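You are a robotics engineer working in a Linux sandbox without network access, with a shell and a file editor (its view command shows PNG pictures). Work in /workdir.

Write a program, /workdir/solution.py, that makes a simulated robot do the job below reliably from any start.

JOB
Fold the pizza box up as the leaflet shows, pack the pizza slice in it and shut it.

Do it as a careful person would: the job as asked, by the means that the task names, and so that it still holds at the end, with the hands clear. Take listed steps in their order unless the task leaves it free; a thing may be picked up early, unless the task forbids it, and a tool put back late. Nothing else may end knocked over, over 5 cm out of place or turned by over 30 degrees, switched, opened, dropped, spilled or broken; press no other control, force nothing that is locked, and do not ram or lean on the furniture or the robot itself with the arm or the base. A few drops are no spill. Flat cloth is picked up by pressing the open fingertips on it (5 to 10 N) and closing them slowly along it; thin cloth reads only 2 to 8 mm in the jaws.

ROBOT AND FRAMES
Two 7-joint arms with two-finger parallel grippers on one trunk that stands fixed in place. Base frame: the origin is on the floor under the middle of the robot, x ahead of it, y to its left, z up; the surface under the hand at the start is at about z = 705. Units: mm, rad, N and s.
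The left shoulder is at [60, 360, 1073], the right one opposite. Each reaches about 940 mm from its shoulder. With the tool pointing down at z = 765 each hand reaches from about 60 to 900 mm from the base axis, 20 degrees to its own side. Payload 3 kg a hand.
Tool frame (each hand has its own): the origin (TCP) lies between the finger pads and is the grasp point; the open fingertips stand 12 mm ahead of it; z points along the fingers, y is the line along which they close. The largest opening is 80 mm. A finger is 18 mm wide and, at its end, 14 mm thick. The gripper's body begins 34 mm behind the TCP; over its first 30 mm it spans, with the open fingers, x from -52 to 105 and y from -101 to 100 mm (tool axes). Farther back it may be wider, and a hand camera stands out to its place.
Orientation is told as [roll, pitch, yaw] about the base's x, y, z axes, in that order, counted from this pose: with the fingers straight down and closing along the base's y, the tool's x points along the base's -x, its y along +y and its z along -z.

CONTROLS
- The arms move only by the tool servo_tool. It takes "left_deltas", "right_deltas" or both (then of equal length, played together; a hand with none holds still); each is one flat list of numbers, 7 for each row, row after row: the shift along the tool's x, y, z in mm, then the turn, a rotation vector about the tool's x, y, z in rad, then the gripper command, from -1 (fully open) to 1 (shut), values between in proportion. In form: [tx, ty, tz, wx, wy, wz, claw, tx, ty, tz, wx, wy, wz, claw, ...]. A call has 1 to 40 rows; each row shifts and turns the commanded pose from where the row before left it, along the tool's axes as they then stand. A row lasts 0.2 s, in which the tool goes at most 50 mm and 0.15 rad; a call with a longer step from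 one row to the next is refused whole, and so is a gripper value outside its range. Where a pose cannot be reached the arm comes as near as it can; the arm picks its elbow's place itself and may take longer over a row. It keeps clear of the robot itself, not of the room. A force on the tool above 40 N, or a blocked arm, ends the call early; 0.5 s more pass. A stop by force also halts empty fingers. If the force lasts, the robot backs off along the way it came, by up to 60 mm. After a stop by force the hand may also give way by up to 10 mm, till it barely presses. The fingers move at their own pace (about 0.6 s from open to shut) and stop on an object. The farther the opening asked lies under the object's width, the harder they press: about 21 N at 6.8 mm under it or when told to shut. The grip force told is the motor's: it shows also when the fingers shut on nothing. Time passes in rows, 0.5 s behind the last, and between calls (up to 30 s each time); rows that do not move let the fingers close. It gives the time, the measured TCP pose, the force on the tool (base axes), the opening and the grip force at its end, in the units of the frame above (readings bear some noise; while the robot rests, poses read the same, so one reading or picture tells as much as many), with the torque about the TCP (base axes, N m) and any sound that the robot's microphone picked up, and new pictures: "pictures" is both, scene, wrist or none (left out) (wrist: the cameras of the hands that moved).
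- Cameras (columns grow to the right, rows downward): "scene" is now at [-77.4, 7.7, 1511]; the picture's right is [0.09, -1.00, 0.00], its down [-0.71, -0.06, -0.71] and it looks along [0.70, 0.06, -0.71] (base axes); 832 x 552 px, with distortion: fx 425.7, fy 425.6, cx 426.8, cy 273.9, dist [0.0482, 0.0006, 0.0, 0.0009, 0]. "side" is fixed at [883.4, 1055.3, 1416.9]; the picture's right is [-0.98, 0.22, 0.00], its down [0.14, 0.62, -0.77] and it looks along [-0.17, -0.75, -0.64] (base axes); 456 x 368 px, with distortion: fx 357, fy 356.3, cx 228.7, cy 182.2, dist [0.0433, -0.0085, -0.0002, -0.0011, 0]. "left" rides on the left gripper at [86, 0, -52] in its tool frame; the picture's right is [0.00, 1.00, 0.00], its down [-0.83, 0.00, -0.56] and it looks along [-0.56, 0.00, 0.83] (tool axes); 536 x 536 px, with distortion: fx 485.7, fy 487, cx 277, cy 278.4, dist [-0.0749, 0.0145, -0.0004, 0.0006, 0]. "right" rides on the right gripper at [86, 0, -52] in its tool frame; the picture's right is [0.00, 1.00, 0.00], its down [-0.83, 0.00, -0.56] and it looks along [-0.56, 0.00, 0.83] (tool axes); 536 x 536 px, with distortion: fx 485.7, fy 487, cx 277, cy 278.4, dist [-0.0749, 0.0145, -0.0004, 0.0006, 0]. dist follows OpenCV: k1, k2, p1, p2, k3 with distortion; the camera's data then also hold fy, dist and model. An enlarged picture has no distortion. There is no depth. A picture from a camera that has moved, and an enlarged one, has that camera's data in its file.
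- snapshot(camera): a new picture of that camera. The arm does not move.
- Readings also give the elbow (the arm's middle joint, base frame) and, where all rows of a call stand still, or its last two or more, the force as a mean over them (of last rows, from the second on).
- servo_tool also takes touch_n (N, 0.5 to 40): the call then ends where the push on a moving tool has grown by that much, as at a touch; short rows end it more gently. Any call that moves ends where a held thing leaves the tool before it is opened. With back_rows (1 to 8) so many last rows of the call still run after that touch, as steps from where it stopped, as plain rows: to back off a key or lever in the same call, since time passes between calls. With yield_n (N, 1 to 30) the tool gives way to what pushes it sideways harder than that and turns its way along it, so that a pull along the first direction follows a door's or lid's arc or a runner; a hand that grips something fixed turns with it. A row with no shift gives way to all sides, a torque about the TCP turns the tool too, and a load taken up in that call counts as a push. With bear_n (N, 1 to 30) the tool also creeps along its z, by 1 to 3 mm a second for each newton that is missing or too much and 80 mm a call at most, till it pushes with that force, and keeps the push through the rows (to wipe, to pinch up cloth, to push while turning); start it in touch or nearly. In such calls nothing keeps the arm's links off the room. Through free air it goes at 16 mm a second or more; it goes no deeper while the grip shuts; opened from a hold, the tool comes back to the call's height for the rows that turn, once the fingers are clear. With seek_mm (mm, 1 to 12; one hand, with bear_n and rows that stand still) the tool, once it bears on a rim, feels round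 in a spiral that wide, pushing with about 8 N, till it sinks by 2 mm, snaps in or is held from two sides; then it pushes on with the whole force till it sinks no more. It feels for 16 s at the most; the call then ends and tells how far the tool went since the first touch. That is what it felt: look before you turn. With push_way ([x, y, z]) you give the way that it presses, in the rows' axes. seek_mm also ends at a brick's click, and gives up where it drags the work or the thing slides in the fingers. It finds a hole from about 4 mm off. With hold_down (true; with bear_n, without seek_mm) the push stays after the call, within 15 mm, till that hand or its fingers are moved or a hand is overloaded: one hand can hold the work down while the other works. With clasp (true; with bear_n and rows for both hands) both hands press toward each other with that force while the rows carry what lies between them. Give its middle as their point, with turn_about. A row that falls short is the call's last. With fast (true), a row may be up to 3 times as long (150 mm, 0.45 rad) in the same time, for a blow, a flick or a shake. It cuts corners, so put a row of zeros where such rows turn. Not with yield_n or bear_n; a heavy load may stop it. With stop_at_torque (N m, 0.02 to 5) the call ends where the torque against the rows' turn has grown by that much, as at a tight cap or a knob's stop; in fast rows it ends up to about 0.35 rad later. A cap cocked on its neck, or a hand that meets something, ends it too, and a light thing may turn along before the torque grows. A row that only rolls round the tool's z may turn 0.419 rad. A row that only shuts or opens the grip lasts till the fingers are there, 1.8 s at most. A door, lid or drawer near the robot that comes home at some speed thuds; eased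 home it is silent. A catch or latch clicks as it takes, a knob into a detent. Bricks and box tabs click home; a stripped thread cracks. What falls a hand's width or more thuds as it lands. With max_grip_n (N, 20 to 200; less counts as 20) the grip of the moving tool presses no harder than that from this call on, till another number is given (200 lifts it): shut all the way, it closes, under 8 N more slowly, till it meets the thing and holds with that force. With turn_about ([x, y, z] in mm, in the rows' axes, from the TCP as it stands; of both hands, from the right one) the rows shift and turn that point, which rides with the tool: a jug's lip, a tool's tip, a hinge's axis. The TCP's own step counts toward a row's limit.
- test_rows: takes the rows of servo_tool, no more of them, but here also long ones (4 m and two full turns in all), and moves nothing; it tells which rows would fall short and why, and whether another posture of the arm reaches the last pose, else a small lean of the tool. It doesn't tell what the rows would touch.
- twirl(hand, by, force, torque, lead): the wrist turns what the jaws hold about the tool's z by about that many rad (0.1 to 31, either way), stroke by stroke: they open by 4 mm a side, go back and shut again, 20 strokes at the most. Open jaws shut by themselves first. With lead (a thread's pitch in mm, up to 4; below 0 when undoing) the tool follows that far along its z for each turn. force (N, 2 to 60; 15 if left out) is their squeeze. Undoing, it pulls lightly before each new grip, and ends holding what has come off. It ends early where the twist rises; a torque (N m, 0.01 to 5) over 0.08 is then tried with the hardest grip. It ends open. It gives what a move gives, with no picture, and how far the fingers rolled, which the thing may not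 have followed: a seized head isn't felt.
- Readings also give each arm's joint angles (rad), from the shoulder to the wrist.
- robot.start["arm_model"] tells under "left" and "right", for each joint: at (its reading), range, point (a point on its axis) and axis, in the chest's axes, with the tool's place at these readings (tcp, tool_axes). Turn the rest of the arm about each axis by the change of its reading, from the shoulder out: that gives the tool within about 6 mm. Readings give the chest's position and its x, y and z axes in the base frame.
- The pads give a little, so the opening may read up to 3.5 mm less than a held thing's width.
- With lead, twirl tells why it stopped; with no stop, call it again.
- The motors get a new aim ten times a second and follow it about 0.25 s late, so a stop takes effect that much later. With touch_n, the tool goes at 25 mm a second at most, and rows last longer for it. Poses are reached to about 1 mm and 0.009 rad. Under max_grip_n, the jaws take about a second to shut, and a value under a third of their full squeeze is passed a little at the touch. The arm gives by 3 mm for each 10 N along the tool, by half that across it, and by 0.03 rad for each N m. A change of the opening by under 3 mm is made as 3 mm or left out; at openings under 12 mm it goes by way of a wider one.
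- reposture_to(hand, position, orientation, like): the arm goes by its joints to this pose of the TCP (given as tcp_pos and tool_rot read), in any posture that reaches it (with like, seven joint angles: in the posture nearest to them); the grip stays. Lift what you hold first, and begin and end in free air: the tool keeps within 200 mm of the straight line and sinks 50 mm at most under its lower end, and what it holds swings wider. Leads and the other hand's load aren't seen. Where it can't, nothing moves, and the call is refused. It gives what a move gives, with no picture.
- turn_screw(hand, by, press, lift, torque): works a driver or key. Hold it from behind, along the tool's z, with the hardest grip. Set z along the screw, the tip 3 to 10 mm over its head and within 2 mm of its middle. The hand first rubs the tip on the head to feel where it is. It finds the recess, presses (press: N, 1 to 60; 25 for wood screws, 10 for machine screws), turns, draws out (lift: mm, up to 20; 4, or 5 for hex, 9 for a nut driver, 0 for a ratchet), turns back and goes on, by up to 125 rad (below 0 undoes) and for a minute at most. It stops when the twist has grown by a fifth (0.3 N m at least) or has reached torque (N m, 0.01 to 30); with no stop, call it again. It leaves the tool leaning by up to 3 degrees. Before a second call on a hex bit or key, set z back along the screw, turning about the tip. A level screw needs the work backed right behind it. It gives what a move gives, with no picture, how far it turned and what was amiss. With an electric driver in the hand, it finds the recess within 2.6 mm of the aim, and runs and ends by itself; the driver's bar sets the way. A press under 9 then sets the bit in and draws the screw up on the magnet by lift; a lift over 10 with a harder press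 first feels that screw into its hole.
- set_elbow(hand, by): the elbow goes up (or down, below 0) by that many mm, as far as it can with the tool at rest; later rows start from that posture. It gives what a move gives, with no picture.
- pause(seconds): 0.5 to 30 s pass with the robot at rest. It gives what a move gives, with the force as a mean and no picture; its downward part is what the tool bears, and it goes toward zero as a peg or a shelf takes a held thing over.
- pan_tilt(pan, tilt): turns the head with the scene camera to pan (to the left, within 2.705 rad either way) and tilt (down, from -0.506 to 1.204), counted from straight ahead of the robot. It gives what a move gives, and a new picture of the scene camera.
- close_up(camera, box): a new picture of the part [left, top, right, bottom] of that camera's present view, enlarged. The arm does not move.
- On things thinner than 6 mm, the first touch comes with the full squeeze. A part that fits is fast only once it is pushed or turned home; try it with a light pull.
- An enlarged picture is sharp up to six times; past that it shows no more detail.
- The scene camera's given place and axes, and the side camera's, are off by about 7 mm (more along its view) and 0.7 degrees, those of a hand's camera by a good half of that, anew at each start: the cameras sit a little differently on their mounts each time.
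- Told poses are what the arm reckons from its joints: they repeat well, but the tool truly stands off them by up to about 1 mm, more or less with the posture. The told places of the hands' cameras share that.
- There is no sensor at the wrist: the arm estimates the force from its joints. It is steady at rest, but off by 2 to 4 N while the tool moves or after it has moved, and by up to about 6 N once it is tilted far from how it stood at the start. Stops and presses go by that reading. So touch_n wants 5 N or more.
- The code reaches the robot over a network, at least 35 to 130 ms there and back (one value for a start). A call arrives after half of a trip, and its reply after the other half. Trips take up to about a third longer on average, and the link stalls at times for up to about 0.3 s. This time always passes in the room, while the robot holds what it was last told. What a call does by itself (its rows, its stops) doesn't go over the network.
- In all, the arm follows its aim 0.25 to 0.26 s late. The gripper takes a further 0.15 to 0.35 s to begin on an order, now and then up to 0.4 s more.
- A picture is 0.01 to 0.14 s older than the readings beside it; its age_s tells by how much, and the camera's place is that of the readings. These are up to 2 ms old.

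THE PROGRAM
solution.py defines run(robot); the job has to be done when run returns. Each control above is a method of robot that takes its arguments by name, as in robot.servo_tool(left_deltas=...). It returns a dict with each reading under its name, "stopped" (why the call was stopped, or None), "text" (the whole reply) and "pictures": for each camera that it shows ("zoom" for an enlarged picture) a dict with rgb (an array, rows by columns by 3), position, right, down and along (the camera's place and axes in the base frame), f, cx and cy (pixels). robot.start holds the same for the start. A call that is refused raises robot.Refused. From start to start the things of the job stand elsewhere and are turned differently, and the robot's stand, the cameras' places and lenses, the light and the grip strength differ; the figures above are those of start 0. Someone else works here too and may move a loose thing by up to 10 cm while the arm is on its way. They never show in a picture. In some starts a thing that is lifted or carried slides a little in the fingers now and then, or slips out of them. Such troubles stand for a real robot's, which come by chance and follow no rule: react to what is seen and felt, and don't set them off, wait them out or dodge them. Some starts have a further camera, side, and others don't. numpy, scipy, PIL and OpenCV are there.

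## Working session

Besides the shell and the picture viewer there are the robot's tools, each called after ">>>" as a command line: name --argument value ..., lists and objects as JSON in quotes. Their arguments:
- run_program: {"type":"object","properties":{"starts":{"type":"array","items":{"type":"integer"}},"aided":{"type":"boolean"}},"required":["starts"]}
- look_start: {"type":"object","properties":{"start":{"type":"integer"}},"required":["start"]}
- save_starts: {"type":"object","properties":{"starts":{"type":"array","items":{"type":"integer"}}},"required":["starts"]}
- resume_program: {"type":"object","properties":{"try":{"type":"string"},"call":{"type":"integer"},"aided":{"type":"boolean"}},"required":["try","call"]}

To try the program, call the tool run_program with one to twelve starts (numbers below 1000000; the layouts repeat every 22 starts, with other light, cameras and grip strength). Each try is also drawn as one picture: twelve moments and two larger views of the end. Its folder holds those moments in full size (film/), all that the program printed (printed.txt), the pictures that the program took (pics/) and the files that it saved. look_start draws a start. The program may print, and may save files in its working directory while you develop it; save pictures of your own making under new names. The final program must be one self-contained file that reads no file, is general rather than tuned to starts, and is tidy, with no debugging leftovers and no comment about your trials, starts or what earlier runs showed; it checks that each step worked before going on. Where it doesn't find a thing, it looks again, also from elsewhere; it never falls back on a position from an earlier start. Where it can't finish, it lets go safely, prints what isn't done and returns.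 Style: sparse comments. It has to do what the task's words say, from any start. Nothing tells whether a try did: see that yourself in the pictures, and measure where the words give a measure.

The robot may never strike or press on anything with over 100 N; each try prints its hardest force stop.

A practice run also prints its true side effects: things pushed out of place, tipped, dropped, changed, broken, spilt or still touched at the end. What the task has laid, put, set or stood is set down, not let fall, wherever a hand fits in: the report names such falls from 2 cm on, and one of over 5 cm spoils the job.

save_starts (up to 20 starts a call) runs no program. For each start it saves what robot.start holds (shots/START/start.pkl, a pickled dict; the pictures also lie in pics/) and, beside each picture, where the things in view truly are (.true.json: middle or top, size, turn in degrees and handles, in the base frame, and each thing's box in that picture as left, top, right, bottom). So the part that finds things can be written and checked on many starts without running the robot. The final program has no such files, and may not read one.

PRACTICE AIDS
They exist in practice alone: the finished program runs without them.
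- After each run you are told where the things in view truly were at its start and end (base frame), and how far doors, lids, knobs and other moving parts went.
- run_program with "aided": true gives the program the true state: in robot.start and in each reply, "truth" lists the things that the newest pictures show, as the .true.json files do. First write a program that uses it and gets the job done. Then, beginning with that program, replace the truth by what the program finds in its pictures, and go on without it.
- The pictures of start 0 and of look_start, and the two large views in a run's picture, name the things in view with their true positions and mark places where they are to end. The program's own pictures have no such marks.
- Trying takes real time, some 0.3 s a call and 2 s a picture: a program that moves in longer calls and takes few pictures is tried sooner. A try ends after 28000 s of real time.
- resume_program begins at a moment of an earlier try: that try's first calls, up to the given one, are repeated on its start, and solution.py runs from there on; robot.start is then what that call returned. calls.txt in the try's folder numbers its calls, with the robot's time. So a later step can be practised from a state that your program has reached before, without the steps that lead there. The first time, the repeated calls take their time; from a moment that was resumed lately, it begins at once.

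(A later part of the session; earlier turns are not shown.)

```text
truly, parts that move: pizza box lid turns from 90 (shut) to 0 (open) degrees: 0 at the start, -0.8 to 91.9 on the way, 91.9 at the end; pizza box left lid wing turns from 90 (shut) to 0 (open) degrees: 0 at the start, 0 to 159.1 on the way, 90.4 at the end; pizza box back wall turns from 90 (shut) to 0 (open) degrees: -0 at the start, -3.5 to 90.4 on the way, 87.8 at the end; pizza box left back ear turns from 90 (shut) to 0 (open) degrees: 0 at the start, -27.8 to 148.1 on the way, 89.5 at the end; pizza box lid flap turns from 90 (shut) to 0 (open) degrees: -0 at the start, -0 to 116.1 on the way, 87.9 at the end; pizza box right lid wing turns from 90 (shut) to 0 (open) degrees: 0 at the start, 0 to 159.8 on the way, 94.7 at the end; pizza box inner wall turns from 90 (shut) to 0 (open) degrees: -0 at the start, -0 to 128.2 on the way, 96.7 at the end; pizza box right back ear turns from 90 (shut) to 0 (open) degrees: 0 at the start, -27.8 to 147 on the way, 89.5 at the end
  the panel has stayed at -0 degrees
The box is folded, packed and shut.

start 235: the program ran to its end; ended at 852 s after 368 calls; force stops 0; side effects: none; picture: runs/076_start235/film.png
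truly, at the start (base frame, mm): pizza box middle [619.0, 116.0, 706.0], turned -6.0 degrees; pizza slice middle [610.0, -229.0, 726.0], turned -107.0 degrees; pizza box inside top [619.0, 118.0, 708.0], turned -6.0 degrees; pizza plate middle [614.0, -231.0, 714.0], turned -107.0 degrees; pizza box lid middle [640.0, 317.0, 706.0], turned to 0.0 degrees (shut 90.0, open 0.0); pizza box left lid wing middle [547.0, 331.0, 706.0], turned to 0.0 degrees (shut 90.0, open 0.0); pizza box back wall middle [630.0, 219.0, 706.0], turned to -0.0 degrees (shut 90.0, open 0.0); pizza box left back ear middle [524.0, 227.0, 706.0], turned to 0.0 degrees (shut 90.0, open 0.0); pizza box lid flap middle [651.0, 410.0, 706.0], turned to 0.0 degrees (shut 90.0, open 0.0); pizza box inner wall middle [600.0, -52.0, 706.0], turned to -0.0 degrees (shut 90.0, open 0.0); pizza box right lid wing middle [734.0, 310.0, 706.0], turned to 0.0 degrees (shut 90.0, open 0.0); pizza box right back ear middle [735.0, 204.0, 706.0], turned to 0.0 degrees (shut 90.0, open 0.0); pizza box wall top middle [604.0, -20.0, 706.0], turned to -0.0 degrees (shut 90.0, open 0.0); pizza box left side middle [513.0, 128.0, 706.0], turned to -0.0 degrees (shut 90.0, open 0.0); pizza box front wall middle [607.0, 13.0, 706.0], turned to -0.0 degrees (shut 90.0, open 0.0); pizza box right side middle [724.0, 105.0, 706.0], turned to -0.0 degrees (shut 90.0, open 0.0)
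truly, at the end (base frame, mm): pizza box middle [562.0, 72.0, 706.0], turned 6.0 degrees; pizza box inside top [561.0, 73.0, 708.0], turned 6.0 degrees; pizza box wall top middle [569.0, 1.0, 766.0], turned to 85.8 degrees (shut 90.0, open 0.0); pizza box front wall middle [569.0, -2.0, 736.0], turned to 89.5 degrees (shut 90.0, open 0.0); pizza box inner wall middle [568.0, 5.0, 737.0], turned to 93.5 degrees (shut 90.0, open 0.0); pizza box lid flap middle [568.0, 9.0, 739.0], turned to 88.1 degrees (shut 90.0, open 0.0); pizza box back wall middle [554.0, 146.0, 736.0], turned to 89.0 degrees (shut 90.0, open 0.0); pizza box lid middle [561.0, 78.0, 764.0], turned to 91.9 degrees (shut 90.0, open 0.0); pizza plate middle [614.0, -231.0, 714.0], turned -107.0 degrees; pizza box right lid wing middle [632.0, 82.0, 742.0], turned to 93.8 degrees (shut 90.0, open 0.0); pizza box left lid wing middle [491.0, 67.0, 742.0], turned to 92.4 degrees (shut 90.0, open 0.0); pizza box right side middle [638.0, 80.0, 736.0], turned to 89.4 degrees (shut 90.0, open 0.0); pizza box left side middle [485.0, 64.0, 736.0], turned to 89.4 degrees (shut 90.0, open 0.0); pizza box leaflet middle [934.0, 415.0, 838.0], turned -82.0 degrees
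truly, parts that move: pizza box lid turns from 90 (shut) to 0 (open) degrees: 0 at the start, -0.4 to 91.9 on the way, 91.9 at the end; pizza box left lid wing turns from 90 (shut) to 0 (open) degrees: 0 at the start, 0 to 159.2 on the way, 92.4 at the end; pizza box back wall turns from 90 (shut) to 0 (open) degrees: -0 at the start, -2.3 to 90.4 on the way, 89 at the end; pizza box left back ear turns from 90 (shut) to 0 (open) degrees: 0 at the start, -28.1 to 147.6 on the way, 89.5 at the end; pizza box lid flap turns from 90 (shut) to 0 (open) degrees: 0 at the start, 0 to 117.3 on the way, 88.1 at the end; pizza box inner wall turns from 90 (shut) to 0 (open) degrees: -0 at the start, -0 to 129.7 on the way, 93.5 at the end; pizza box right lid wing turns from 90 (shut) to 0 (open) degrees: 0 at the start, 0 to 158.4 on the way, 93.8 at the end; pizza box right back ear turns from 90 (shut) to 0 (open) degrees: 0 at the start, -28 to 147.6 on the way, 89.5 at the end
The box is folded, packed and shut.

start 236: the program ran to its end; ended at 893 s after 408 calls; force stops 0; side effects: none; picture: runs/076_start236/film.png
truly, at the start (base frame, mm): pizza box middle [679.0, 191.0, 706.0], turned -6.0 degrees; pizza slice middle [651.0, -137.0, 726.0], turned -85.0 degrees; pizza box inside top [679.0, 193.0, 708.0], turned -6.0 degrees; pizza box left back ear middle [584.0, 302.0, 706.0], turned to 0.0 degrees (shut 90.0, open 0.0); pizza box left lid wing middle [607.0, 406.0, 706.0], turned to 0.0 degrees (shut 90.0, open 0.0); pizza plate middle [656.0, -136.0, 714.0], turned -85.0 degrees; pizza box left side middle [573.0, 202.0, 706.0], turned to -0.0 degrees (shut 90.0, open 0.0); pizza box lid middle [701.0, 392.0, 706.0],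 turned to 0.0 degrees (shut 90.0, open 0.0); pizza box back wall middle [690.0, 294.0, 706.0], turned to -0.0 degrees (shut 90.0, open 0.0); pizza box lid flap middle [711.0, 485.0, 706.0], turned to 0.0 degrees (shut 90.0, open 0.0); pizza box inner wall middle [660.0, 23.0, 706.0], turned to -0.0 degrees (shut 90.0, open 0.0); pizza box wall top middle [664.0, 55.0, 706.0], turned to -0.0 degrees (shut 90.0, open 0.0); pizza box left front ear middle [563.0, 103.0, 706.0], turned to -0.0 degrees (shut 90.0, open 0.0); coffee mill crank middle [790.0, -487.0, 903.0], turned to 0.0 degrees (shut 0.0, open 360.0); pizza box front wall middle [667.0, 88.0, 706.0], turned to -0.0 degrees (shut 90.0, open 0.0); pizza box right lid wing middle [795.0, 385.0, 706.0], turned to 0.0 degrees (shut 90.0, open 0.0)
truly, at the end (base frame, mm): pizza box middle [584.0, 90.0, 706.0], turned 4.0 degrees; pizza box inside top [584.0, 92.0, 708.0], turned 4.0 degrees; pizza box wall top middle [589.0, 19.0, 766.0], turned to 86.0 degrees (shut 90.0, open 0.0); pizza box front wall middle [590.0, 16.0, 736.0], turned to 89.5 degrees (shut 90.0, open 0.0); pizza box inner wall middle [589.0, 23.0, 737.0], turned to 93.3 degrees (shut 90.0, open 0.0); pizza box lid flap middle [589.0, 28.0, 739.0], turned to 86.9 degrees (shut 90.0, open 0.0); pizza plate middle [656.0, -136.0, 714.0], turned -85.0 degrees; pizza box back wall middle [578.0, 165.0, 736.0], turned to 87.9 degrees (shut 90.0, open 0.0); pizza box lid middle [583.0, 97.0, 764.0], turned to 92.9 degrees (shut 90.0, open 0.0); pizza box left lid wing middle [513.0, 89.0, 742.0], turned to 92.3 degrees (shut 90.0, open 0.0); pizza box right lid wing middle [653.0, 99.0, 742.0], turned to 95.2 degrees (shut 90.0, open 0.0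); pizza box left side middle [507.0, 84.0, 736.0], turned to 89.6 degrees (shut 90.0, open 0.0); pizza box right side middle [660.0, 96.0, 736.0], turned to 89.6 degrees (shut 90.0, open 0.0); coffee mill middle [790.0, -420.0, 788.0], turned -90.0 degrees; coffee mill drawer middle [768.0, -420.0, 737.0], slid to 0.0 (shut 0.0, open 75.0); coffee mill crank middle [790.0, -487.0, 903.0], turned to 0.0 degrees (shut 0.0, open 360.0)
truly, parts that move: pizza box left back ear turns from 90 (shut) to 0 (open) degrees: 0 at the start, -27.8 to 147.6 on the way, 89.5 at the end; pizza box left lid wing turns from 90 (shut) to 0 (open) degrees: 0 at the start, 0 to 159 on the way, 92.3 at the end; pizza box left side turns from 90 (shut) to 0 (open) degrees: -0 at the start, -0.3 to 147.8 on the way, 89.6 at the end; pizza box lid turns from 90 (shut) to 0 (open) degrees: 0 at the start, -0.7 to 92.9 on the way, 92.9 at the end; pizza box back wall turns from 90 (shut) to 0 (open) degrees: -0 at the start, -2.4 to 90.4 on the way, 87.9 at the end; pizza box lid flap turns from 90 (shut) to 0 (open) degrees: 0 at the start, 0 to 125.7 on the way, 86.9 at the end; pizza box inner wall turns from 90 (shut) to 0 (open) degrees: -0 at the start, -0 to 128 on the way, 93.3 at the end; pizza box wall top turns from 90 (shut) to 0 (open) degrees: -0 at the start, -0.2 to 88.7 on the way, 86 at the end
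The box is folded, packed and shut.

start 237: the program ran to its end; ended at 892 s after 402 calls; force stops 0; side effects: none; picture: runs/076_start237/film.png
truly, at the start (base frame, mm): pizza box middle [729.0, 169.0, 706.0], turned -17.0 degrees; pizza slice middle [769.0, -116.0, 726.0], turned -97.0 degrees; pizza box inside top [730.0, 171.0, 708.0], turned -17.0 degrees; pizza box left side middle [628.0, 201.0, 706.0], turned to -0.0 degrees (shut 90.0, open 0.0); pizza box left back ear middle [658.0, 297.0, 706.0], turned to 0.0 degrees (shut 90.0, open 0.0); pizza box left front ear middle [598.0, 106.0, 706.0], turned to -0.0 degrees (shut 90.0, open 0.0); pizza box left lid wing middle [701.0, 394.0, 706.0], turned to 0.0 degrees (shut 90.0, open 0.0); pizza plate middle [774.0, -117.0, 714.0], turned -97.0 degrees; pizza box inner wall middle [678.0, 8.0, 706.0], turned to -0.0 degrees (shut 90.0, open 0.0); pizza box back wall middle [760.0, 268.0, 706.0], turned to -0.0 degrees (shut 90.0, open 0.0); pizza box wall top middle [688.0, 39.0, 706.0], turned to -0.0 degrees (shut 90.0, open 0.0); pizza box front wall middle [698.0, 70.0, 706.0], turned to -0.0 degrees (shut 90.0, open 0.0); pizza box lid middle [790.0, 362.0, 706.0], turned to 0.0 degrees (shut 90.0, open 0.0); pizza box right front ear middle [800.0, 42.0, 706.0], turned to -0.0 degrees (shut 90.0, open 0.0); pizza box lid flap middle [818.0, 452.0, 706.0], turned to 0.0 degrees (shut 90.0, open 0.0); coffee mill drawer middle [868.0, -420.0, 737.0], slid to 0.0 (shut 0.0, open 75.0)
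truly, at the end (base frame, mm): pizza box middle [633.0, 73.0, 706.0], turned 5.0 degrees; pizza slice middle [634.0, 76.0, 724.0], turned -85.0 degrees; pizza box inside top [633.0, 74.0, 708.0], turned 5.0 degrees; pizza box wall top middle [640.0, 2.0, 765.0], turned to 90.6 degrees (shut 90.0, open 0.0); pizza box front wall middle [640.0, -1.0, 736.0], turned to 89.5 degrees (shut 90.0, open 0.0); pizza box inner wall middle [639.0, 6.0, 736.0], turned to 88.7 degrees (shut 90.0, open 0.0); pizza box right front ear middle [687.0, 6.0, 736.0], turned to 89.6 degrees (shut 90.0, open 0.0); pizza box left front ear middle [593.0, -2.0, 736.0], turned to 89.6 degrees (shut 90.0, open 0.0); pizza box lid flap middle [639.0, 10.0, 734.0], turned to 85.2 degrees (shut 90.0, open 0.0); pizza box back wall middle [627.0, 147.0, 736.0], turned to 88.0 degrees (shut 90.0, open 0.0); pizza box left back ear middle [580.0, 139.0, 736.0], turned to 89.5 degrees (shut 90.0, open 0.0); pizza box right back ear middle [674.0, 147.0, 736.0], turned to 89.5 degrees (shut 90.0, open 0.0); pizza box lid middle [633.0, 80.0, 762.0], turned to 94.6 degrees (shut 90.0, open 0.0); pizza plate middle [774.0, -117.0, 714.0], turned -97.0 degrees; pizza box right lid wing middle [703.0, 83.0, 740.0], turned to 95.2 degrees (shut 90.0, open 0.0); pizza box left lid wing middle [562.0, 71.0, 740.0], turned to 92.2 degrees (shut 90.0, open 0.0)
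truly, parts that move: pizza box left side turns from 90 (shut) to 0 (open) degrees: -0 at the start, -1.6 to 148.4 on the way, 89.9 at the end; pizza box left back ear turns from 90 (shut) to 0 (open) degrees: 0 at the start, -27.9 to 148 on the way, 89.5 at the end; pizza box left front ear turns from 90 (shut) to 0 (open) degrees: -0 at the start, -27.8 to 145.1 on the way, 89.6 at the end; pizza box left lid wing turns from 90 (shut) to 0 (open) degrees: 0 at the start, 0 to 159.8 on the way, 92.2 at the end; pizza box inner wall turns from 90 (shut) to 0 (open) degrees: -0 at the start, -2.1 to 103.1 on the way, 88.7 at the end; pizza box back wall turns from 90 (shut) to 0 (open) degrees: -0 at the start, -1.4 to 90.4 on the way, 88 at the end; pizza box wall top turns from 90 (shut) to 0 (open) degrees: -0 at the start, -0.2 to 122.2 on the way, 90.6 at the end; pizza box front wall turns from 90 (shut) to 0 (open) degrees: -0 at the start, -1.2 to 90.4 on the way, 89.5 at the end
The box is folded, packed and shut.

start 238: the program ran to its end; ended at 859 s after 378 calls; force stops 0; side effects: none; picture: runs/076_start238/film.png
truly, at the start (base frame, mm): pizza box middle [705.0, 139.0, 706.0], turned 30.0 degrees; pizza slice middle [707.0, -225.0, 726.0], turned -79.0 degrees; pizza box inside top [704.0, 140.0, 708.0], turned 30.0 degrees; pizza box left lid wing middle [521.0, 271.0, 706.0], turned to 0.0 degrees (shut 90.0, open 0.0); pizza box left back ear middle [564.0, 173.0, 706.0], turned to 0.0 degrees (shut 90.0, open 0.0); pizza box lid middle [605.0, 315.0, 706.0], turned to 0.0 degrees (shut 90.0, open 0.0); pizza box back wall middle [654.0, 229.0, 706.0], turned to -0.0 degrees (shut 90.0, open 0.0); pizza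 box lid flap middle [558.0, 396.0, 706.0], turned to 0.0 degrees (shut 90.0, open 0.0); pizza box left side middle [613.0, 86.0, 706.0], turned to -0.0 degrees (shut 90.0, open 0.0); pizza box right lid wing middle [685.0, 364.0, 706.0], turned to 0.0 degrees (shut 90.0, open 0.0); pizza box right back ear middle [748.0, 279.0, 706.0], turned to 0.0 degrees (shut 90.0, open 0.0); pizza box left front ear middle [663.0, -1.0, 706.0], turned to -0.0 degrees (shut 90.0, open 0.0); pizza plate middle [712.0, -224.0, 714.0], turned -79.0 degrees; pizza box right side middle [797.0, 192.0, 706.0], turned to -0.0 degrees (shut 90.0, open 0.0); pizza box front wall middle [757.0, 49.0, 706.0], turned to -0.0 degrees (shut 90.0, open 0.0); pizza box wall top middle [773.0, 20.0, 706.0], turned to -0.0 degrees (shut 90.0, open 0.0)
truly, at the end (base frame, mm): pizza box inside top [612.0, 70.0, 708.0], turned 5.0 degrees; pizza box wall top middle [618.0, -2.0, 765.0], turned to 90.5 degrees (shut 90.0, open 0.0); pizza box front wall middle [618.0, -5.0, 736.0], turned to 89.5 degrees (shut 90.0, open 0.0); pizza box inner wall middle [618.0, 2.0, 736.0], turned to 88.8 degrees (shut 90.0, open 0.0); pizza box lid flap middle [617.0, 6.0, 738.0], turned to 86.8 degrees (shut 90.0, open 0.0); pizza box back wall middle [605.0, 143.0, 736.0], turned to 87.9 degrees (shut 90.0, open 0.0); pizza box lid middle [611.0, 76.0, 764.0], turned to 93.1 degrees (shut 90.0, open 0.0); pizza box left back ear middle [558.0, 135.0, 736.0], turned to 89.5 degrees (shut 90.0, open 0.0); pizza plate middle [712.0, -224.0, 714.0], turned -79.0 degrees; pizza box left lid wing middle [541.0, 66.0, 742.0], turned to 92.3 degrees (shut 90.0, open 0.0); pizza box right lid wing middle [681.0,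 79.0, 742.0], turned to 94.6 degrees (shut 90.0, open 0.0); pizza box left side middle [535.0, 62.0, 736.0], turned to 89.6 degrees (shut 90.0, open 0.0); pizza box right side middle [688.0, 76.0, 736.0], turned to 89.7 degrees (shut 90.0, open 0.0)
truly, parts that move: pizza box left lid wing turns from 90 (shut) to 0 (open) degrees: 0 at the start, 0 to 159.5 on the way, 92.3 at the end; pizza box left back ear turns from 90 (shut) to 0 (open) degrees: 0 at the start, -27.8 to 148.2 on the way, 89.5 at the end; pizza box lid turns from 90 (shut) to 0 (open) degrees: 0 at the start, -0.7 to 93.1 on the way, 93.1 at the end; pizza box back wall turns from 90 (shut) to 0 (open) degrees: -0 at the start, -1.9 to 90.4 on the way, 87.9 at the end; pizza box lid flap turns from 90 (shut) to 0 (open) degrees: 0 at the start, 0 to 119.4 on the way, 86.8 at the end; pizza box left side turns from 90 (shut) to 0 (open) degrees: -0 at the start, -0.9 to 148.4 on the way, 89.6 at the end; pizza box right lid wing turns from 90 (shut) to 0 (open) degrees: 0 at the start, 0 to 159.6 on the way, 94.6 at the end; pizza box right back ear turns from 90 (shut) to 0 (open) degrees: 0 at the start, -29.3 to 146.7 on the way, 89.5 at the end
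The box is folded, packed and shut.

start 239: the program ran to its end; ended at 930 s after 396 calls; force stops 1, the hardest at 40 N; side effects: none; picture: runs/076_start239/film.png
truly, at the start (base frame, mm): pizza box middle [677.0, 107.0, 706.0], turned 20.0 degrees; pizza slice middle [624.0, -216.0, 726.0], turned -103.0 degrees; pizza box inside top [676.0, 109.0, 708.0], turned 20.0 degrees; pizza plate middle [629.0, -217.0, 714.0], turned -103.0 degrees; pizza box back wall middle [641.0, 205.0, 706.0], turned to -0.0 degrees (shut 90.0, open 0.0); pizza box lid middle [607.0, 297.0, 706.0], turned to 0.0 degrees (shut 90.0, open 0.0); pizza box left back ear middle [543.0, 165.0, 706.0], turned to 0.0 degrees (shut 90.0, open 0.0); pizza box left lid wing middle [517.0, 268.0, 706.0], turned to 0.0 degrees (shut 90.0, open 0.0); pizza box right back ear middle [742.0, 238.0, 706.0], turned to 0.0 degrees (shut 90.0, open 0.0); pizza box right lid wing middle [694.0, 333.0, 706.0], turned to 0.0 degrees (shut 90.0, open 0.0); pizza box left side middle [577.0, 71.0, 706.0], turned to -0.0 degrees (shut 90.0, open 0.0); pizza box lid flap middle [575.0, 385.0, 706.0], turned to 0.0 degrees (shut 90.0, open 0.0); pizza box left front ear middle [612.0, -23.0, 706.0], turned to -0.0 degrees (shut 90.0, open 0.0); pizza box right side middle [776.0, 144.0, 706.0], turned to -0.0 degrees (shut 90.0, open 0.0); pizza box front wall middle [712.0, 10.0, 706.0], turned to -0.0 degrees (shut 90.0, open 0.0); pizza box inner wall middle [735.0, -52.0, 706.0], turned to -0.0 degrees (shut 90.0, open 0.0)
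truly, at the end (base frame, mm): pizza box middle [589.0, 71.0, 706.0], turned 4.0 degrees; pizza slice middle [588.0, 74.0, 724.0], turned -84.0 degrees; pizza box inside top [589.0, 73.0, 708.0], turned 4.0 degrees; pizza box wall top middle [595.0, 0.0, 766.0], turned to 85.9 degrees (shut 90.0, open 0.0); pizza box front wall middle [595.0, -3.0, 736.0], turned to 89.5 degrees (shut 90.0, open 0.0); pizza box lid flap middle [594.0, 8.0, 740.0], turned to 88.0 degrees (shut 90.0, open 0.0); pizza box inner wall middle [595.0, 4.0, 737.0], turned to 93.4 degrees (shut 90.0, open 0.0); pizza box left front ear middle [548.0, -3.0, 736.0], turned to 89.6 degrees (shut 90.0, open 0.0); pizza box right front ear middle [642.0, 4.0, 736.0], turned to 89.6 degrees (shut 90.0, open 0.0); pizza plate middle [629.0, -217.0, 714.0], turned -103.0 degrees; pizza box back wall middle [584.0, 146.0, 736.0], turned to 88.2 degrees (shut 90.0, open 0.0); pizza box lid middle [589.0, 78.0, 765.0], turned to 91.9 degrees (shut 90.0, open 0.0); pizza box left back ear middle [537.0, 138.0, 736.0], turned to 89.5 degrees (shut 90.0, open 0.0); pizza box right back ear middle [631.0, 145.0, 736.0], turned to 89.5 degrees (shut 90.0, open 0.0); pizza box left lid wing middle [518.0, 69.0, 743.0], turned to 92.5 degrees (shut 90.0, open 0.0); pizza box right lid wing middle [659.0, 80.0, 743.0], turned to 95.1 degrees (shut 90.0, open 0.0)
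truly, parts that move: pizza box back wall turns from 90 (shut) to 0 (open) degrees: -0 at the start, -2.8 to 90.4 on the way, 88.2 at the end; pizza box lid turns from 90 (shut) to 0 (open) degrees: 0 at the start, -0.7 to 91.9 on the way, 91.9 at the end; pizza box left back ear turns from 90 (shut) to 0 (open) degrees: 0 at the start, -28.4 to 148.2 on the way, 89.5 at the end; pizza box left lid wing turns from 90 (shut) to 0 (open) degrees: 0 at the start, 0 to 158.6 on the way, 92.5 at the end; pizza box right back ear turns from 90 (shut) to 0 (open) degrees: 0 at the start, -30.7 to 147.2 on the way, 89.5 at the end; pizza box right lid wing turns from 90 (shut) to 0 (open) degrees: 0 at the start, 0 to 160.5 on the way, 95.1 at the end; pizza box left side turns from 90 (shut) to 0 (open) degrees: -0 at the start, -0 to 148.6 on the way, 89.3 at the end; pizza box lid flap turns from 90 (shut) to 0 (open) degrees: 0 at the start, 0 to 120.2 on the way, 88 at the end
  stopped in row 15 (right hand): the force on the tool passed its limit at 40 N (the readings are from after the stop); the commanded pose is now the measured one
The box is folded, packed and shut.

start 240: the program ran to its end; ended at 895 s after 392 calls; force stops 0; side effects: none; picture: runs/076_start240/film.png
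truly, at the start (base frame, mm): pizza box middle [629.0, 32.0, 706.0], turned -13.0 degrees; pizza slice middle [638.0, -280.0, 726.0], turned -95.0 degrees; pizza box inside top [630.0, 33.0, 708.0], turned -13.0 degrees; pizza box left lid wing middle [583.0, 253.0, 706.0], turned to 0.0 degrees (shut 90.0, open 0.0); pizza box lid middle [674.0, 229.0, 706.0], turned to 0.0 degrees (shut 90.0, open 0.0); pizza box left back ear middle [548.0, 153.0, 706.0], turned to 0.0 degrees (shut 90.0, open 0.0); pizza box back wall middle [652.0, 133.0, 706.0], turned to -0.0 degrees (shut 90.0, open 0.0); pizza box lid flap middle [694.0, 320.0, 706.0], turned to 0.0 degrees (shut 90.0, open 0.0); pizza box right lid wing middle [767.0, 212.0, 706.0], turned to 0.0 degrees (shut 90.0, open 0.0); pizza box left side middle [526.0, 55.0, 706.0], turned to -0.0 degrees (shut 90.0, open 0.0); pizza box right back ear middle [755.0, 106.0, 706.0], turned to 0.0 degrees (shut 90.0, open 0.0); pizza plate middle [643.0, -280.0, 714.0], turned -95.0 degrees; pizza box inner wall middle [592.0, -133.0, 706.0], turned to -0.0 degrees (shut 90.0, open 0.0); pizza box wall top middle [599.0, -102.0, 706.0], turned to -0.0 degrees (shut 90.0, open 0.0); pizza box right side middle [733.0, 8.0, 706.0], turned to -0.0 degrees (shut 90.0, open 0.0); pizza box front wall middle [606.0, -69.0, 706.0], turned to -0.0 degrees (shut 90.0, open 0.0)
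truly, at the end (base frame, mm): pizza box middle [588.0, 77.0, 706.0], turned 5.0 degrees; pizza box inside top [587.0, 79.0, 708.0], turned 5.0 degrees; pizza box wall top middle [594.0, 6.0, 766.0], turned to 90.4 degrees (shut 90.0, open 0.0); pizza box front wall middle [594.0, 3.0, 736.0], turned to 89.5 degrees (shut 90.0, open 0.0); pizza box inner wall middle [593.0, 10.0, 736.0], turned to 88.9 degrees (shut 90.0, open 0.0); pizza box lid flap middle [593.0, 15.0, 737.0], turned to 86.3 degrees (shut 90.0, open 0.0); pizza box back wall middle [581.0, 152.0, 736.0], turned to 87.9 degrees (shut 90.0, open 0.0); pizza box lid middle [587.0, 84.0, 764.0], turned to 93.5 degrees (shut 90.0, open 0.0); pizza box right lid wing middle [657.0, 87.0, 741.0], turned to 94.4 degrees (shut 90.0, open 0.0); pizza box left lid wing middle [516.0, 75.0, 741.0], turned to 92.4 degrees (shut 90.0, open 0.0); pizza plate middle [643.0, -280.0, 714.0], turned -95.0 degrees; pizza box left side middle [511.0, 71.0, 736.0], turned to 89.9 degrees (shut 90.0, open 0.0); pizza box right side middle [664.0, 83.0, 736.0], turned to 89.6 degrees (shut 90.0, open 0.0)
truly, parts that move: pizza box left lid wing turns from 90 (shut) to 0 (open) degrees: 0 at the start, 0 to 160.5 on the way, 92.4 at the end; pizza box lid turns from 90 (shut) to 0 (open) degrees: 0 at the start, -0.9 to 93.5 on the way, 93.5 at the end; pizza box left back ear turns from 90 (shut) to 0 (open) degrees: 0 at the start, -34.9 to 148.5 on the way, 89.5 at the end; pizza box back wall turns from 90 (shut) to 0 (open) degrees: -0 at the start, -4.3 to 90.4 on the way, 87.9 at the end; pizza box lid flap turns from 90 (shut) to 0 (open) degrees: 0 at the start, 0 to 118.2 on the way, 86.3 at the end; pizza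 box right lid wing turns from 90 (shut) to 0 (open) degrees: 0 at the start, 0 to 159.5 on the way, 94.4 at the end; pizza box left side turns from 90 (shut) to 0 (open) degrees: -0 at the start, -0 to 150.2 on the way, 89.9 at the end; pizza box right back ear turns from 90 (shut) to 0 (open) degrees: 0 at the start, -27.8 to 146.1 on the way, 89.5 at the end
The box is folded, packed and shut.

start 241: the program ran to its end; ended at 832 s after 363 calls; force stops 0; side effects: none; picture: runs/076_start241/film.png
truly, at the start (base frame, mm): pizza box middle [705.0, 131.0, 706.0], turned 3.0 degrees; pizza slice middle [718.0, -177.0, 726.0], turned -95.0 degrees; pizza box inside top [705.0, 133.0, 708.0], turned 3.0 degrees; pizza box left lid wing middle [599.0, 332.0, 706.0], turned to 0.0 degrees (shut 90.0, open 0.0); pizza box left back ear middle [593.0, 226.0, 706.0], turned to 0.0 degrees (shut 90.0, open 0.0); pizza box lid middle [694.0, 333.0, 706.0], turned to 0.0 degrees (shut 90.0, open 0.0); pizza box lid flap middle [688.0, 427.0, 706.0], turned to 0.0 degrees (shut 90.0, open 0.0); pizza box back wall middle [699.0, 235.0, 706.0], turned to -0.0 degrees (shut 90.0, open 0.0); pizza plate middle [722.0, -178.0, 714.0], turned -95.0 degrees; coffee mill crank middle [840.0, -537.0, 903.0], turned to 0.0 degrees (shut 0.0, open 360.0); pizza box left side middle [599.0, 126.0, 706.0], turned to -0.0 degrees (shut 90.0, open 0.0); pizza box right lid wing middle [787.0, 342.0, 706.0], turned to 0.0 degrees (shut 90.0, open 0.0); pizza box right back ear middle [805.0, 237.0, 706.0], turned to 0.0 degrees (shut 90.0, open 0.0); coffee mill middle [840.0, -470.0, 788.0], turned -90.0 degrees; coffee mill drawer middle [818.0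, -470.0, 737.0], slid to 0.0 (shut 0.0, open 75.0); pizza box inner wall middle [714.0, -37.0, 706.0], turned to -0.0 degrees (shut 90.0, open 0.0)
truly, at the end (base frame, mm): pizza box middle [614.0, 68.0, 706.0], turned 6.0 degrees; pizza slice middle [611.0, 70.0, 724.0], turned -83.0 degrees; pizza box inside top [614.0, 69.0, 708.0], turned 6.0 degrees; pizza box wall top middle [621.0, -3.0, 766.0], turned to 89.9 degrees (shut 90.0, open 0.0); pizza box front wall middle [621.0, -6.0, 736.0], turned to 89.5 degrees (shut 90.0, open 0.0); pizza box inner wall middle [620.0, 1.0, 736.0], turned to 89.4 degrees (shut 90.0, open 0.0); pizza box lid flap middle [620.0, 5.0, 738.0], turned to 86.8 degrees (shut 90.0, open 0.0); pizza box left front ear middle [574.0, -7.0, 736.0], turned to 89.6 degrees (shut 90.0, open 0.0); pizza box right front ear middle [667.0, 2.0, 736.0], turned to 89.6 degrees (shut 90.0, open 0.0); pizza box back wall middle [606.0, 143.0, 736.0], turned to 87.9 degrees (shut 90.0, open 0.0); pizza plate middle [722.0, -178.0, 714.0], turned -95.0 degrees; pizza box lid middle [613.0, 75.0, 764.0], turned to 93.1 degrees (shut 90.0, open 0.0); pizza box right back ear middle [654.0, 143.0, 736.0], turned to 89.5 degrees (shut 90.0, open 0.0); pizza box left back ear middle [560.0, 134.0, 736.0], turned to 89.5 degrees (shut 90.0, open 0.0); pizza box left lid wing middle [542.0, 65.0, 742.0], turned to 92.2 degrees (shut 90.0, open 0.0); pizza box right lid wing middle [683.0, 79.0, 742.0], turned to 95.3 degrees (shut 90.0, open 0.0)
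truly, parts that move: pizza box left lid wing turns from 90 (shut) to 0 (open) degrees: 0 at the start, 0 to 158.7 on the way, 92.2 at the end; pizza box left back ear turns from 90 (shut) to 0 (open) degrees: 0 at the start, -27.8 to 148 on the way, 89.5 at the end; pizza box lid turns from 90 (shut) to 0 (open) degrees: 0 at the start, -1 to 93.1 on the way, 93.1 at the end; pizza box lid flap turns from 90 (shut) to 0 (open) degrees: 0 at the start, 0 to 118.7 on the way, 86.8 at the end; pizza box back wall turns from 90 (shut) to 0 (open) degrees: -0 at the start, -3.7 to 90.4 on the way, 87.9 at the end; coffee mill crank turns from 0 (shut) to 360 (open) degrees: 0 at the start, 0 to 0 on the way, 0 at the end; pizza box left side turns from 90 (shut) to 0 (open) degrees: -0 at the start, -0.9 to 148.4 on the way, 90 at the end; pizza box right lid wing turns from 90 (shut) to 0 (open) degrees: 0 at the start, 0 to 160.7 on the way, 95.3 at the end
The box is folded, packed and shut.

start 242: the program ran to its end; ended at 892 s after 399 calls; force stops 1, the hardest at 40 N; side effects: none; picture: runs/076_start242/film.png
truly, at the start (base frame, mm): pizza box middle [685.0, 222.0, 706.0], turned 1.0 degrees; pizza slice middle [682.0, -125.0, 726.0], turned -88.0 degrees; pizza box inside top [685.0, 224.0, 708.0], turned 1.0 degrees; pizza box left back ear middle [578.0, 321.0, 706.0], turned to 0.0 degrees (shut 90.0, open 0.0); pizza plate middle [687.0, -125.0, 714.0], turned -88.0 degrees; pizza box left lid wing middle [588.0, 426.0, 706.0], turned to 0.0 degrees (shut 90.0, open 0.0); pizza box left side middle [579.0, 221.0, 706.0], turned to -0.0 degrees (shut 90.0, open 0.0); pizza box back wall middle [684.0, 326.0, 706.0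], turned to -0.0 degrees (shut 90.0, open 0.0); pizza box lid middle [682.0, 424.0, 706.0], turned to 0.0 degrees (shut 90.0, open 0.0); pizza box inner wall middle [688.0, 53.0, 706.0], turned to -0.0 degrees (shut 90.0, open 0.0); pizza box lid flap middle [681.0, 518.0, 706.0], turned to 0.0 degrees (shut 90.0, open 0.0); pizza box left front ear middle [581.0, 120.0, 706.0], turned to -0.0 degrees (shut 90.0, open 0.0); pizza box wall top middle [687.0, 85.0, 706.0], turned to -0.0 degrees (shut 90.0, open 0.0); pizza box right lid wing middle [776.0, 429.0, 706.0], turned to 0.0 degrees (shut 90.0, open 0.0); pizza box right back ear middle [790.0, 324.0, 706.0], turned to 0.0 degrees (shut 90.0, open 0.0); pizza box front wall middle [687.0, 118.0, 706.0], turned to -0.0 degrees (shut 90.0, open 0.0)
truly, at the end (base frame, mm): pizza box middle [606.0, 89.0, 706.0], turned 6.0 degrees; pizza slice middle [605.0, 91.0, 724.0], turned -85.0 degrees; pizza box inside top [606.0, 91.0, 708.0], turned 6.0 degrees; pizza box wall top middle [613.0, 18.0, 765.0], turned to 91.4 degrees (shut 90.0, open 0.0); pizza box front wall middle [613.0, 15.0, 736.0], turned to 89.5 degrees (shut 90.0, open 0.0); pizza box lid flap middle [612.0, 26.0, 739.0], turned to 87.2 degrees (shut 90.0, open 0.0); pizza box inner wall middle [612.0, 22.0, 736.0], turned to 87.9 degrees (shut 90.0, open 0.0); pizza box left front ear middle [565.0, 14.0, 736.0], turned to 89.6 degrees (shut 90.0, open 0.0); pizza box right front ear middle [659.0, 23.0, 736.0], turned to 89.6 degrees (shut 90.0, open 0.0); pizza plate middle [687.0, -125.0, 714.0], turned -88.0 degrees; pizza box back wall middle [599.0, 164.0, 736.0], turned to 88.2 degrees (shut 90.0, open 0.0); pizza box lid middle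 [605.0, 96.0, 764.0], turned to 92.7 degrees (shut 90.0, open 0.0); pizza box left back ear middle [552.0, 155.0, 736.0], turned to 89.5 degrees (shut 90.0, open 0.0); pizza box right back ear middle [646.0, 164.0, 736.0], turned to 89.5 degrees (shut 90.0, open 0.0); pizza box left lid wing middle [535.0, 86.0, 742.0], turned to 92.3 degrees (shut 90.0, open 0.0); pizza box right lid wing middle [675.0, 99.0, 742.0], turned to 94.6 degrees (shut 90.0, open 0.0)
truly, parts that move: pizza box left back ear turns from 90 (shut) to 0 (open) degrees: 0 at the start, -31.9 to 147 on the way, 89.5 at the end; pizza box left lid wing turns from 90 (shut) to 0 (open) degrees: 0 at the start, 0 to 160.7 on the way, 92.3 at the end; pizza box left side turns from 90 (shut) to 0 (open) degrees: -0 at the start, -1 to 149.4 on the way, 89.4 at the end; pizza box back wall turns from 90 (shut) to 0 (open) degrees: -0 at the start, -11.4 to 90.4 on the way, 88.2 at the end; pizza box lid turns from 90 (shut) to 0 (open) degrees: 0 at the start, -0.9 to 92.7 on the way, 92.7 at the end; pizza box inner wall turns from 90 (shut) to 0 (open) degrees: -0 at the start, -2.4 to 100.7 on the way, 87.9 at the end; pizza box lid flap turns from 90 (shut) to 0 (open) degrees: 0 at the start, 0 to 115.1 on the way, 87.2 at the end; pizza box left front ear turns from 90 (shut) to 0 (open) degrees: -0 at the start, -31.5 to 144.8 on the way, 89.6 at the end
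  stopped in row 8 (left hand): the force on the tool passed its limit at 40 N (the readings are from after the stop); the commanded pose is now the measured one
The box is folded, packed and shut.

start 243: the program ran to its end; ended at 955 s after 452 calls; force stops 0; side effects: none; picture: runs/076_start243/film.png
truly, at the start (base frame, mm): pizza box middle [662.0, 131.0, 706.0], turned -8.0 degrees; pizza slice middle [669.0, -164.0, 726.0], turned -97.0 degrees; pizza box inside top [662.0, 133.0, 708.0], turned -8.0 degrees; pizza box left back ear middle [570.0, 244.0, 706.0], turned to 0.0 degrees (shut 90.0, open 0.0); pizza plate middle [674.0, -165.0, 714.0], turned -97.0 degrees; pizza box left lid wing middle [596.0, 347.0, 706.0], turned to 0.0 degrees (shut 90.0, open 0.0); pizza box left side middle [557.0, 145.0, 706.0], turned to -0.0 degrees (shut 90.0, open 0.0); pizza box inner wall middle [639.0, -37.0, 706.0], turned to -0.0 degrees (shut 90.0, open 0.0); pizza box back wall middle [676.0, 234.0, 706.0], turned to -0.0 degrees (shut 90.0, open 0.0); pizza box lid middle [689.0, 332.0, 706.0], turned to 0.0 degrees (shut 90.0, open 0.0); pizza box wall top middle [644.0, -4.0, 706.0], turned to -0.0 degrees (shut 90.0, open 0.0); pizza box left front ear middle [544.0, 46.0, 706.0], turned to -0.0 degrees (shut 90.0, open 0.0); pizza box front wall middle [648.0, 28.0, 706.0], turned to -0.0 degrees (shut 90.0, open 0.0); coffee mill crank middle [790.0, -537.0, 903.0], turned to 0.0 degrees (shut 0.0, open 360.0); pizza box lid flap middle [701.0, 424.0, 706.0], turned to 0.0 degrees (shut 90.0, open 0.0); pizza box right front ear middle [754.0, 18.0, 706.0], turned to -0.0 degrees (shut 90.0, open 0.0)
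truly, at the end (base frame, mm): pizza box middle [585.0, 79.0, 706.0], turned 5.0 degrees; pizza slice middle [585.0, 80.0, 724.0], turned -84.0 degrees; pizza box inside top [585.0, 81.0, 708.0], turned 5.0 degrees; pizza box wall top middle [591.0, 8.0, 765.0], turned to 90.6 degrees (shut 90.0, open 0.0); pizza box front wall middle [591.0, 5.0, 736.0], turned to 89.5 degrees (shut 90.0, open 0.0); pizza box lid flap middle [590.0, 16.0, 739.0], turned to 88.7 degrees (shut 90.0, open 0.0); pizza box inner wall middle [591.0, 12.0, 736.0], turned to 88.8 degrees (shut 90.0, open 0.0); pizza box left front ear middle [544.0, 4.0, 736.0], turned to 89.6 degrees (shut 90.0, open 0.0); pizza box right front ear middle [638.0, 12.0, 736.0], turned to 89.6 degrees (shut 90.0, open 0.0); pizza plate middle [674.0, -165.0, 714.0], turned -97.0 degrees; pizza box back wall middle [579.0, 153.0, 736.0], turned to 89.3 degrees (shut 90.0, open 0.0); pizza box lid middle [585.0, 84.0, 765.0], turned to 91.4 degrees (shut 90.0, open 0.0); pizza box left back ear middle [532.0, 146.0, 736.0], turned to 89.6 degrees (shut 90.0, open 0.0); pizza box right back ear middle [627.0, 153.0, 736.0], turned to 89.6 degrees (shut 90.0, open 0.0); pizza box left lid wing middle [514.0, 75.0, 742.0], turned to 92.3 degrees (shut 90.0, open 0.0); pizza box right lid wing middle [655.0, 87.0, 742.0], turned to 93.2 degrees (shut 90.0, open 0.0)
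truly, parts that move: pizza box left back ear turns from 90 (shut) to 0 (open) degrees: 0 at the start, -28.1 to 148.6 on the way, 89.6 at the end; pizza box left lid wing turns from 90 (shut) to 0 (open) degrees: 0 at the start, 0 to 158.7 on the way, 92.3 at the end; pizza box left side turns from 90 (shut) to 0 (open) degrees: -0 at the start, -1.1 to 148.5 on the way, 89.3 at the end; pizza box inner wall turns from 90 (shut) to 0 (open) degrees: -0 at the start, -2.3 to 109.8 on the way, 88.8 at the end; pizza box back wall turns from 90 (shut) to 0 (open) degrees: -0 at the start, -3.8 to 90.4 on the way, 89.3 at the end; pizza box lid turns from 90 (shut) to 0 (open) degrees: 0 at the start, -1.8 to 91.4 on the way, 91.4 at the end; pizza box wall top turns from 90 (shut) to 0 (open) degrees: -0 at the start, -0.2 to 121.5 on the way, 90.6 at the end; pizza box left front ear turns from 90 (shut) to 0 (open) degrees: -0 at the start, -27.8 to 144.6 on the way, 89.6 at the end
The box is folded, packed and shut.
```

```bash
cd /workdir; cp -r src src_076; cp solution.py solution_076.py; python3 dev/m3.py 076; cat dev/m3.py; for s in 233 239 242 234; do echo == $s; cat runs/076_start$s/printed.txt; grep -n -i "stop" runs/076_start$s/calls.txt | head; done; head -5 runs/076_start233/calls.txt
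```

```text
import sys,glob
from PIL import Image, ImageDraw
ds=sorted(glob.glob(f'runs/{sys.argv[1]}_start*')); S=262; n=6
W=Image.new('RGB',(n*S,-(-len(ds)//n)*2*S))
for i,d in enumerate(ds):
    for j,h in enumerate(('right','left')):
        f=sorted(glob.glob(f'{d}/pics/*_{h}.png'))[-1]
        im=Image.open(f).convert('RGB').crop((90,90,460,460)).resize((S,S),Image.LANCZOS); ImageDraw.Draw(im).text((5,5),d[9:]+' '+f.split('/')[-1][:-4],fill=(0,255,255)); W.paste(im,(i%n*S,(i//n*2+j)*S))
W.save('/tmp/c.png')
== 233
  stopped in row 15 (right hand): the force on the tool passed its limit at 40 N (the readings are from after the stop); the commanded pose is now the measured one
The box is folded, packed and shut.
== 239
  stopped in row 15 (right hand): the force on the tool passed its limit at 40 N (the readings are from after the stop); the commanded pose is now the measured one
The box is folded, packed and shut.
== 242
  stopped in row 8 (left hand): the force on the tool passed its limit at 40 N (the readings are from after the stop); the commanded pose is now the measured one
The box is folded, packed and shut.
== 234
  the panel has stayed at -0 degrees
The box is folded, packed and shut.
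1 0.1 s snapshot
2 3.9 s servo_tool
3 4.0 s snapshot
4 6.6 s servo_tool
5 6.6 s snapshot
```

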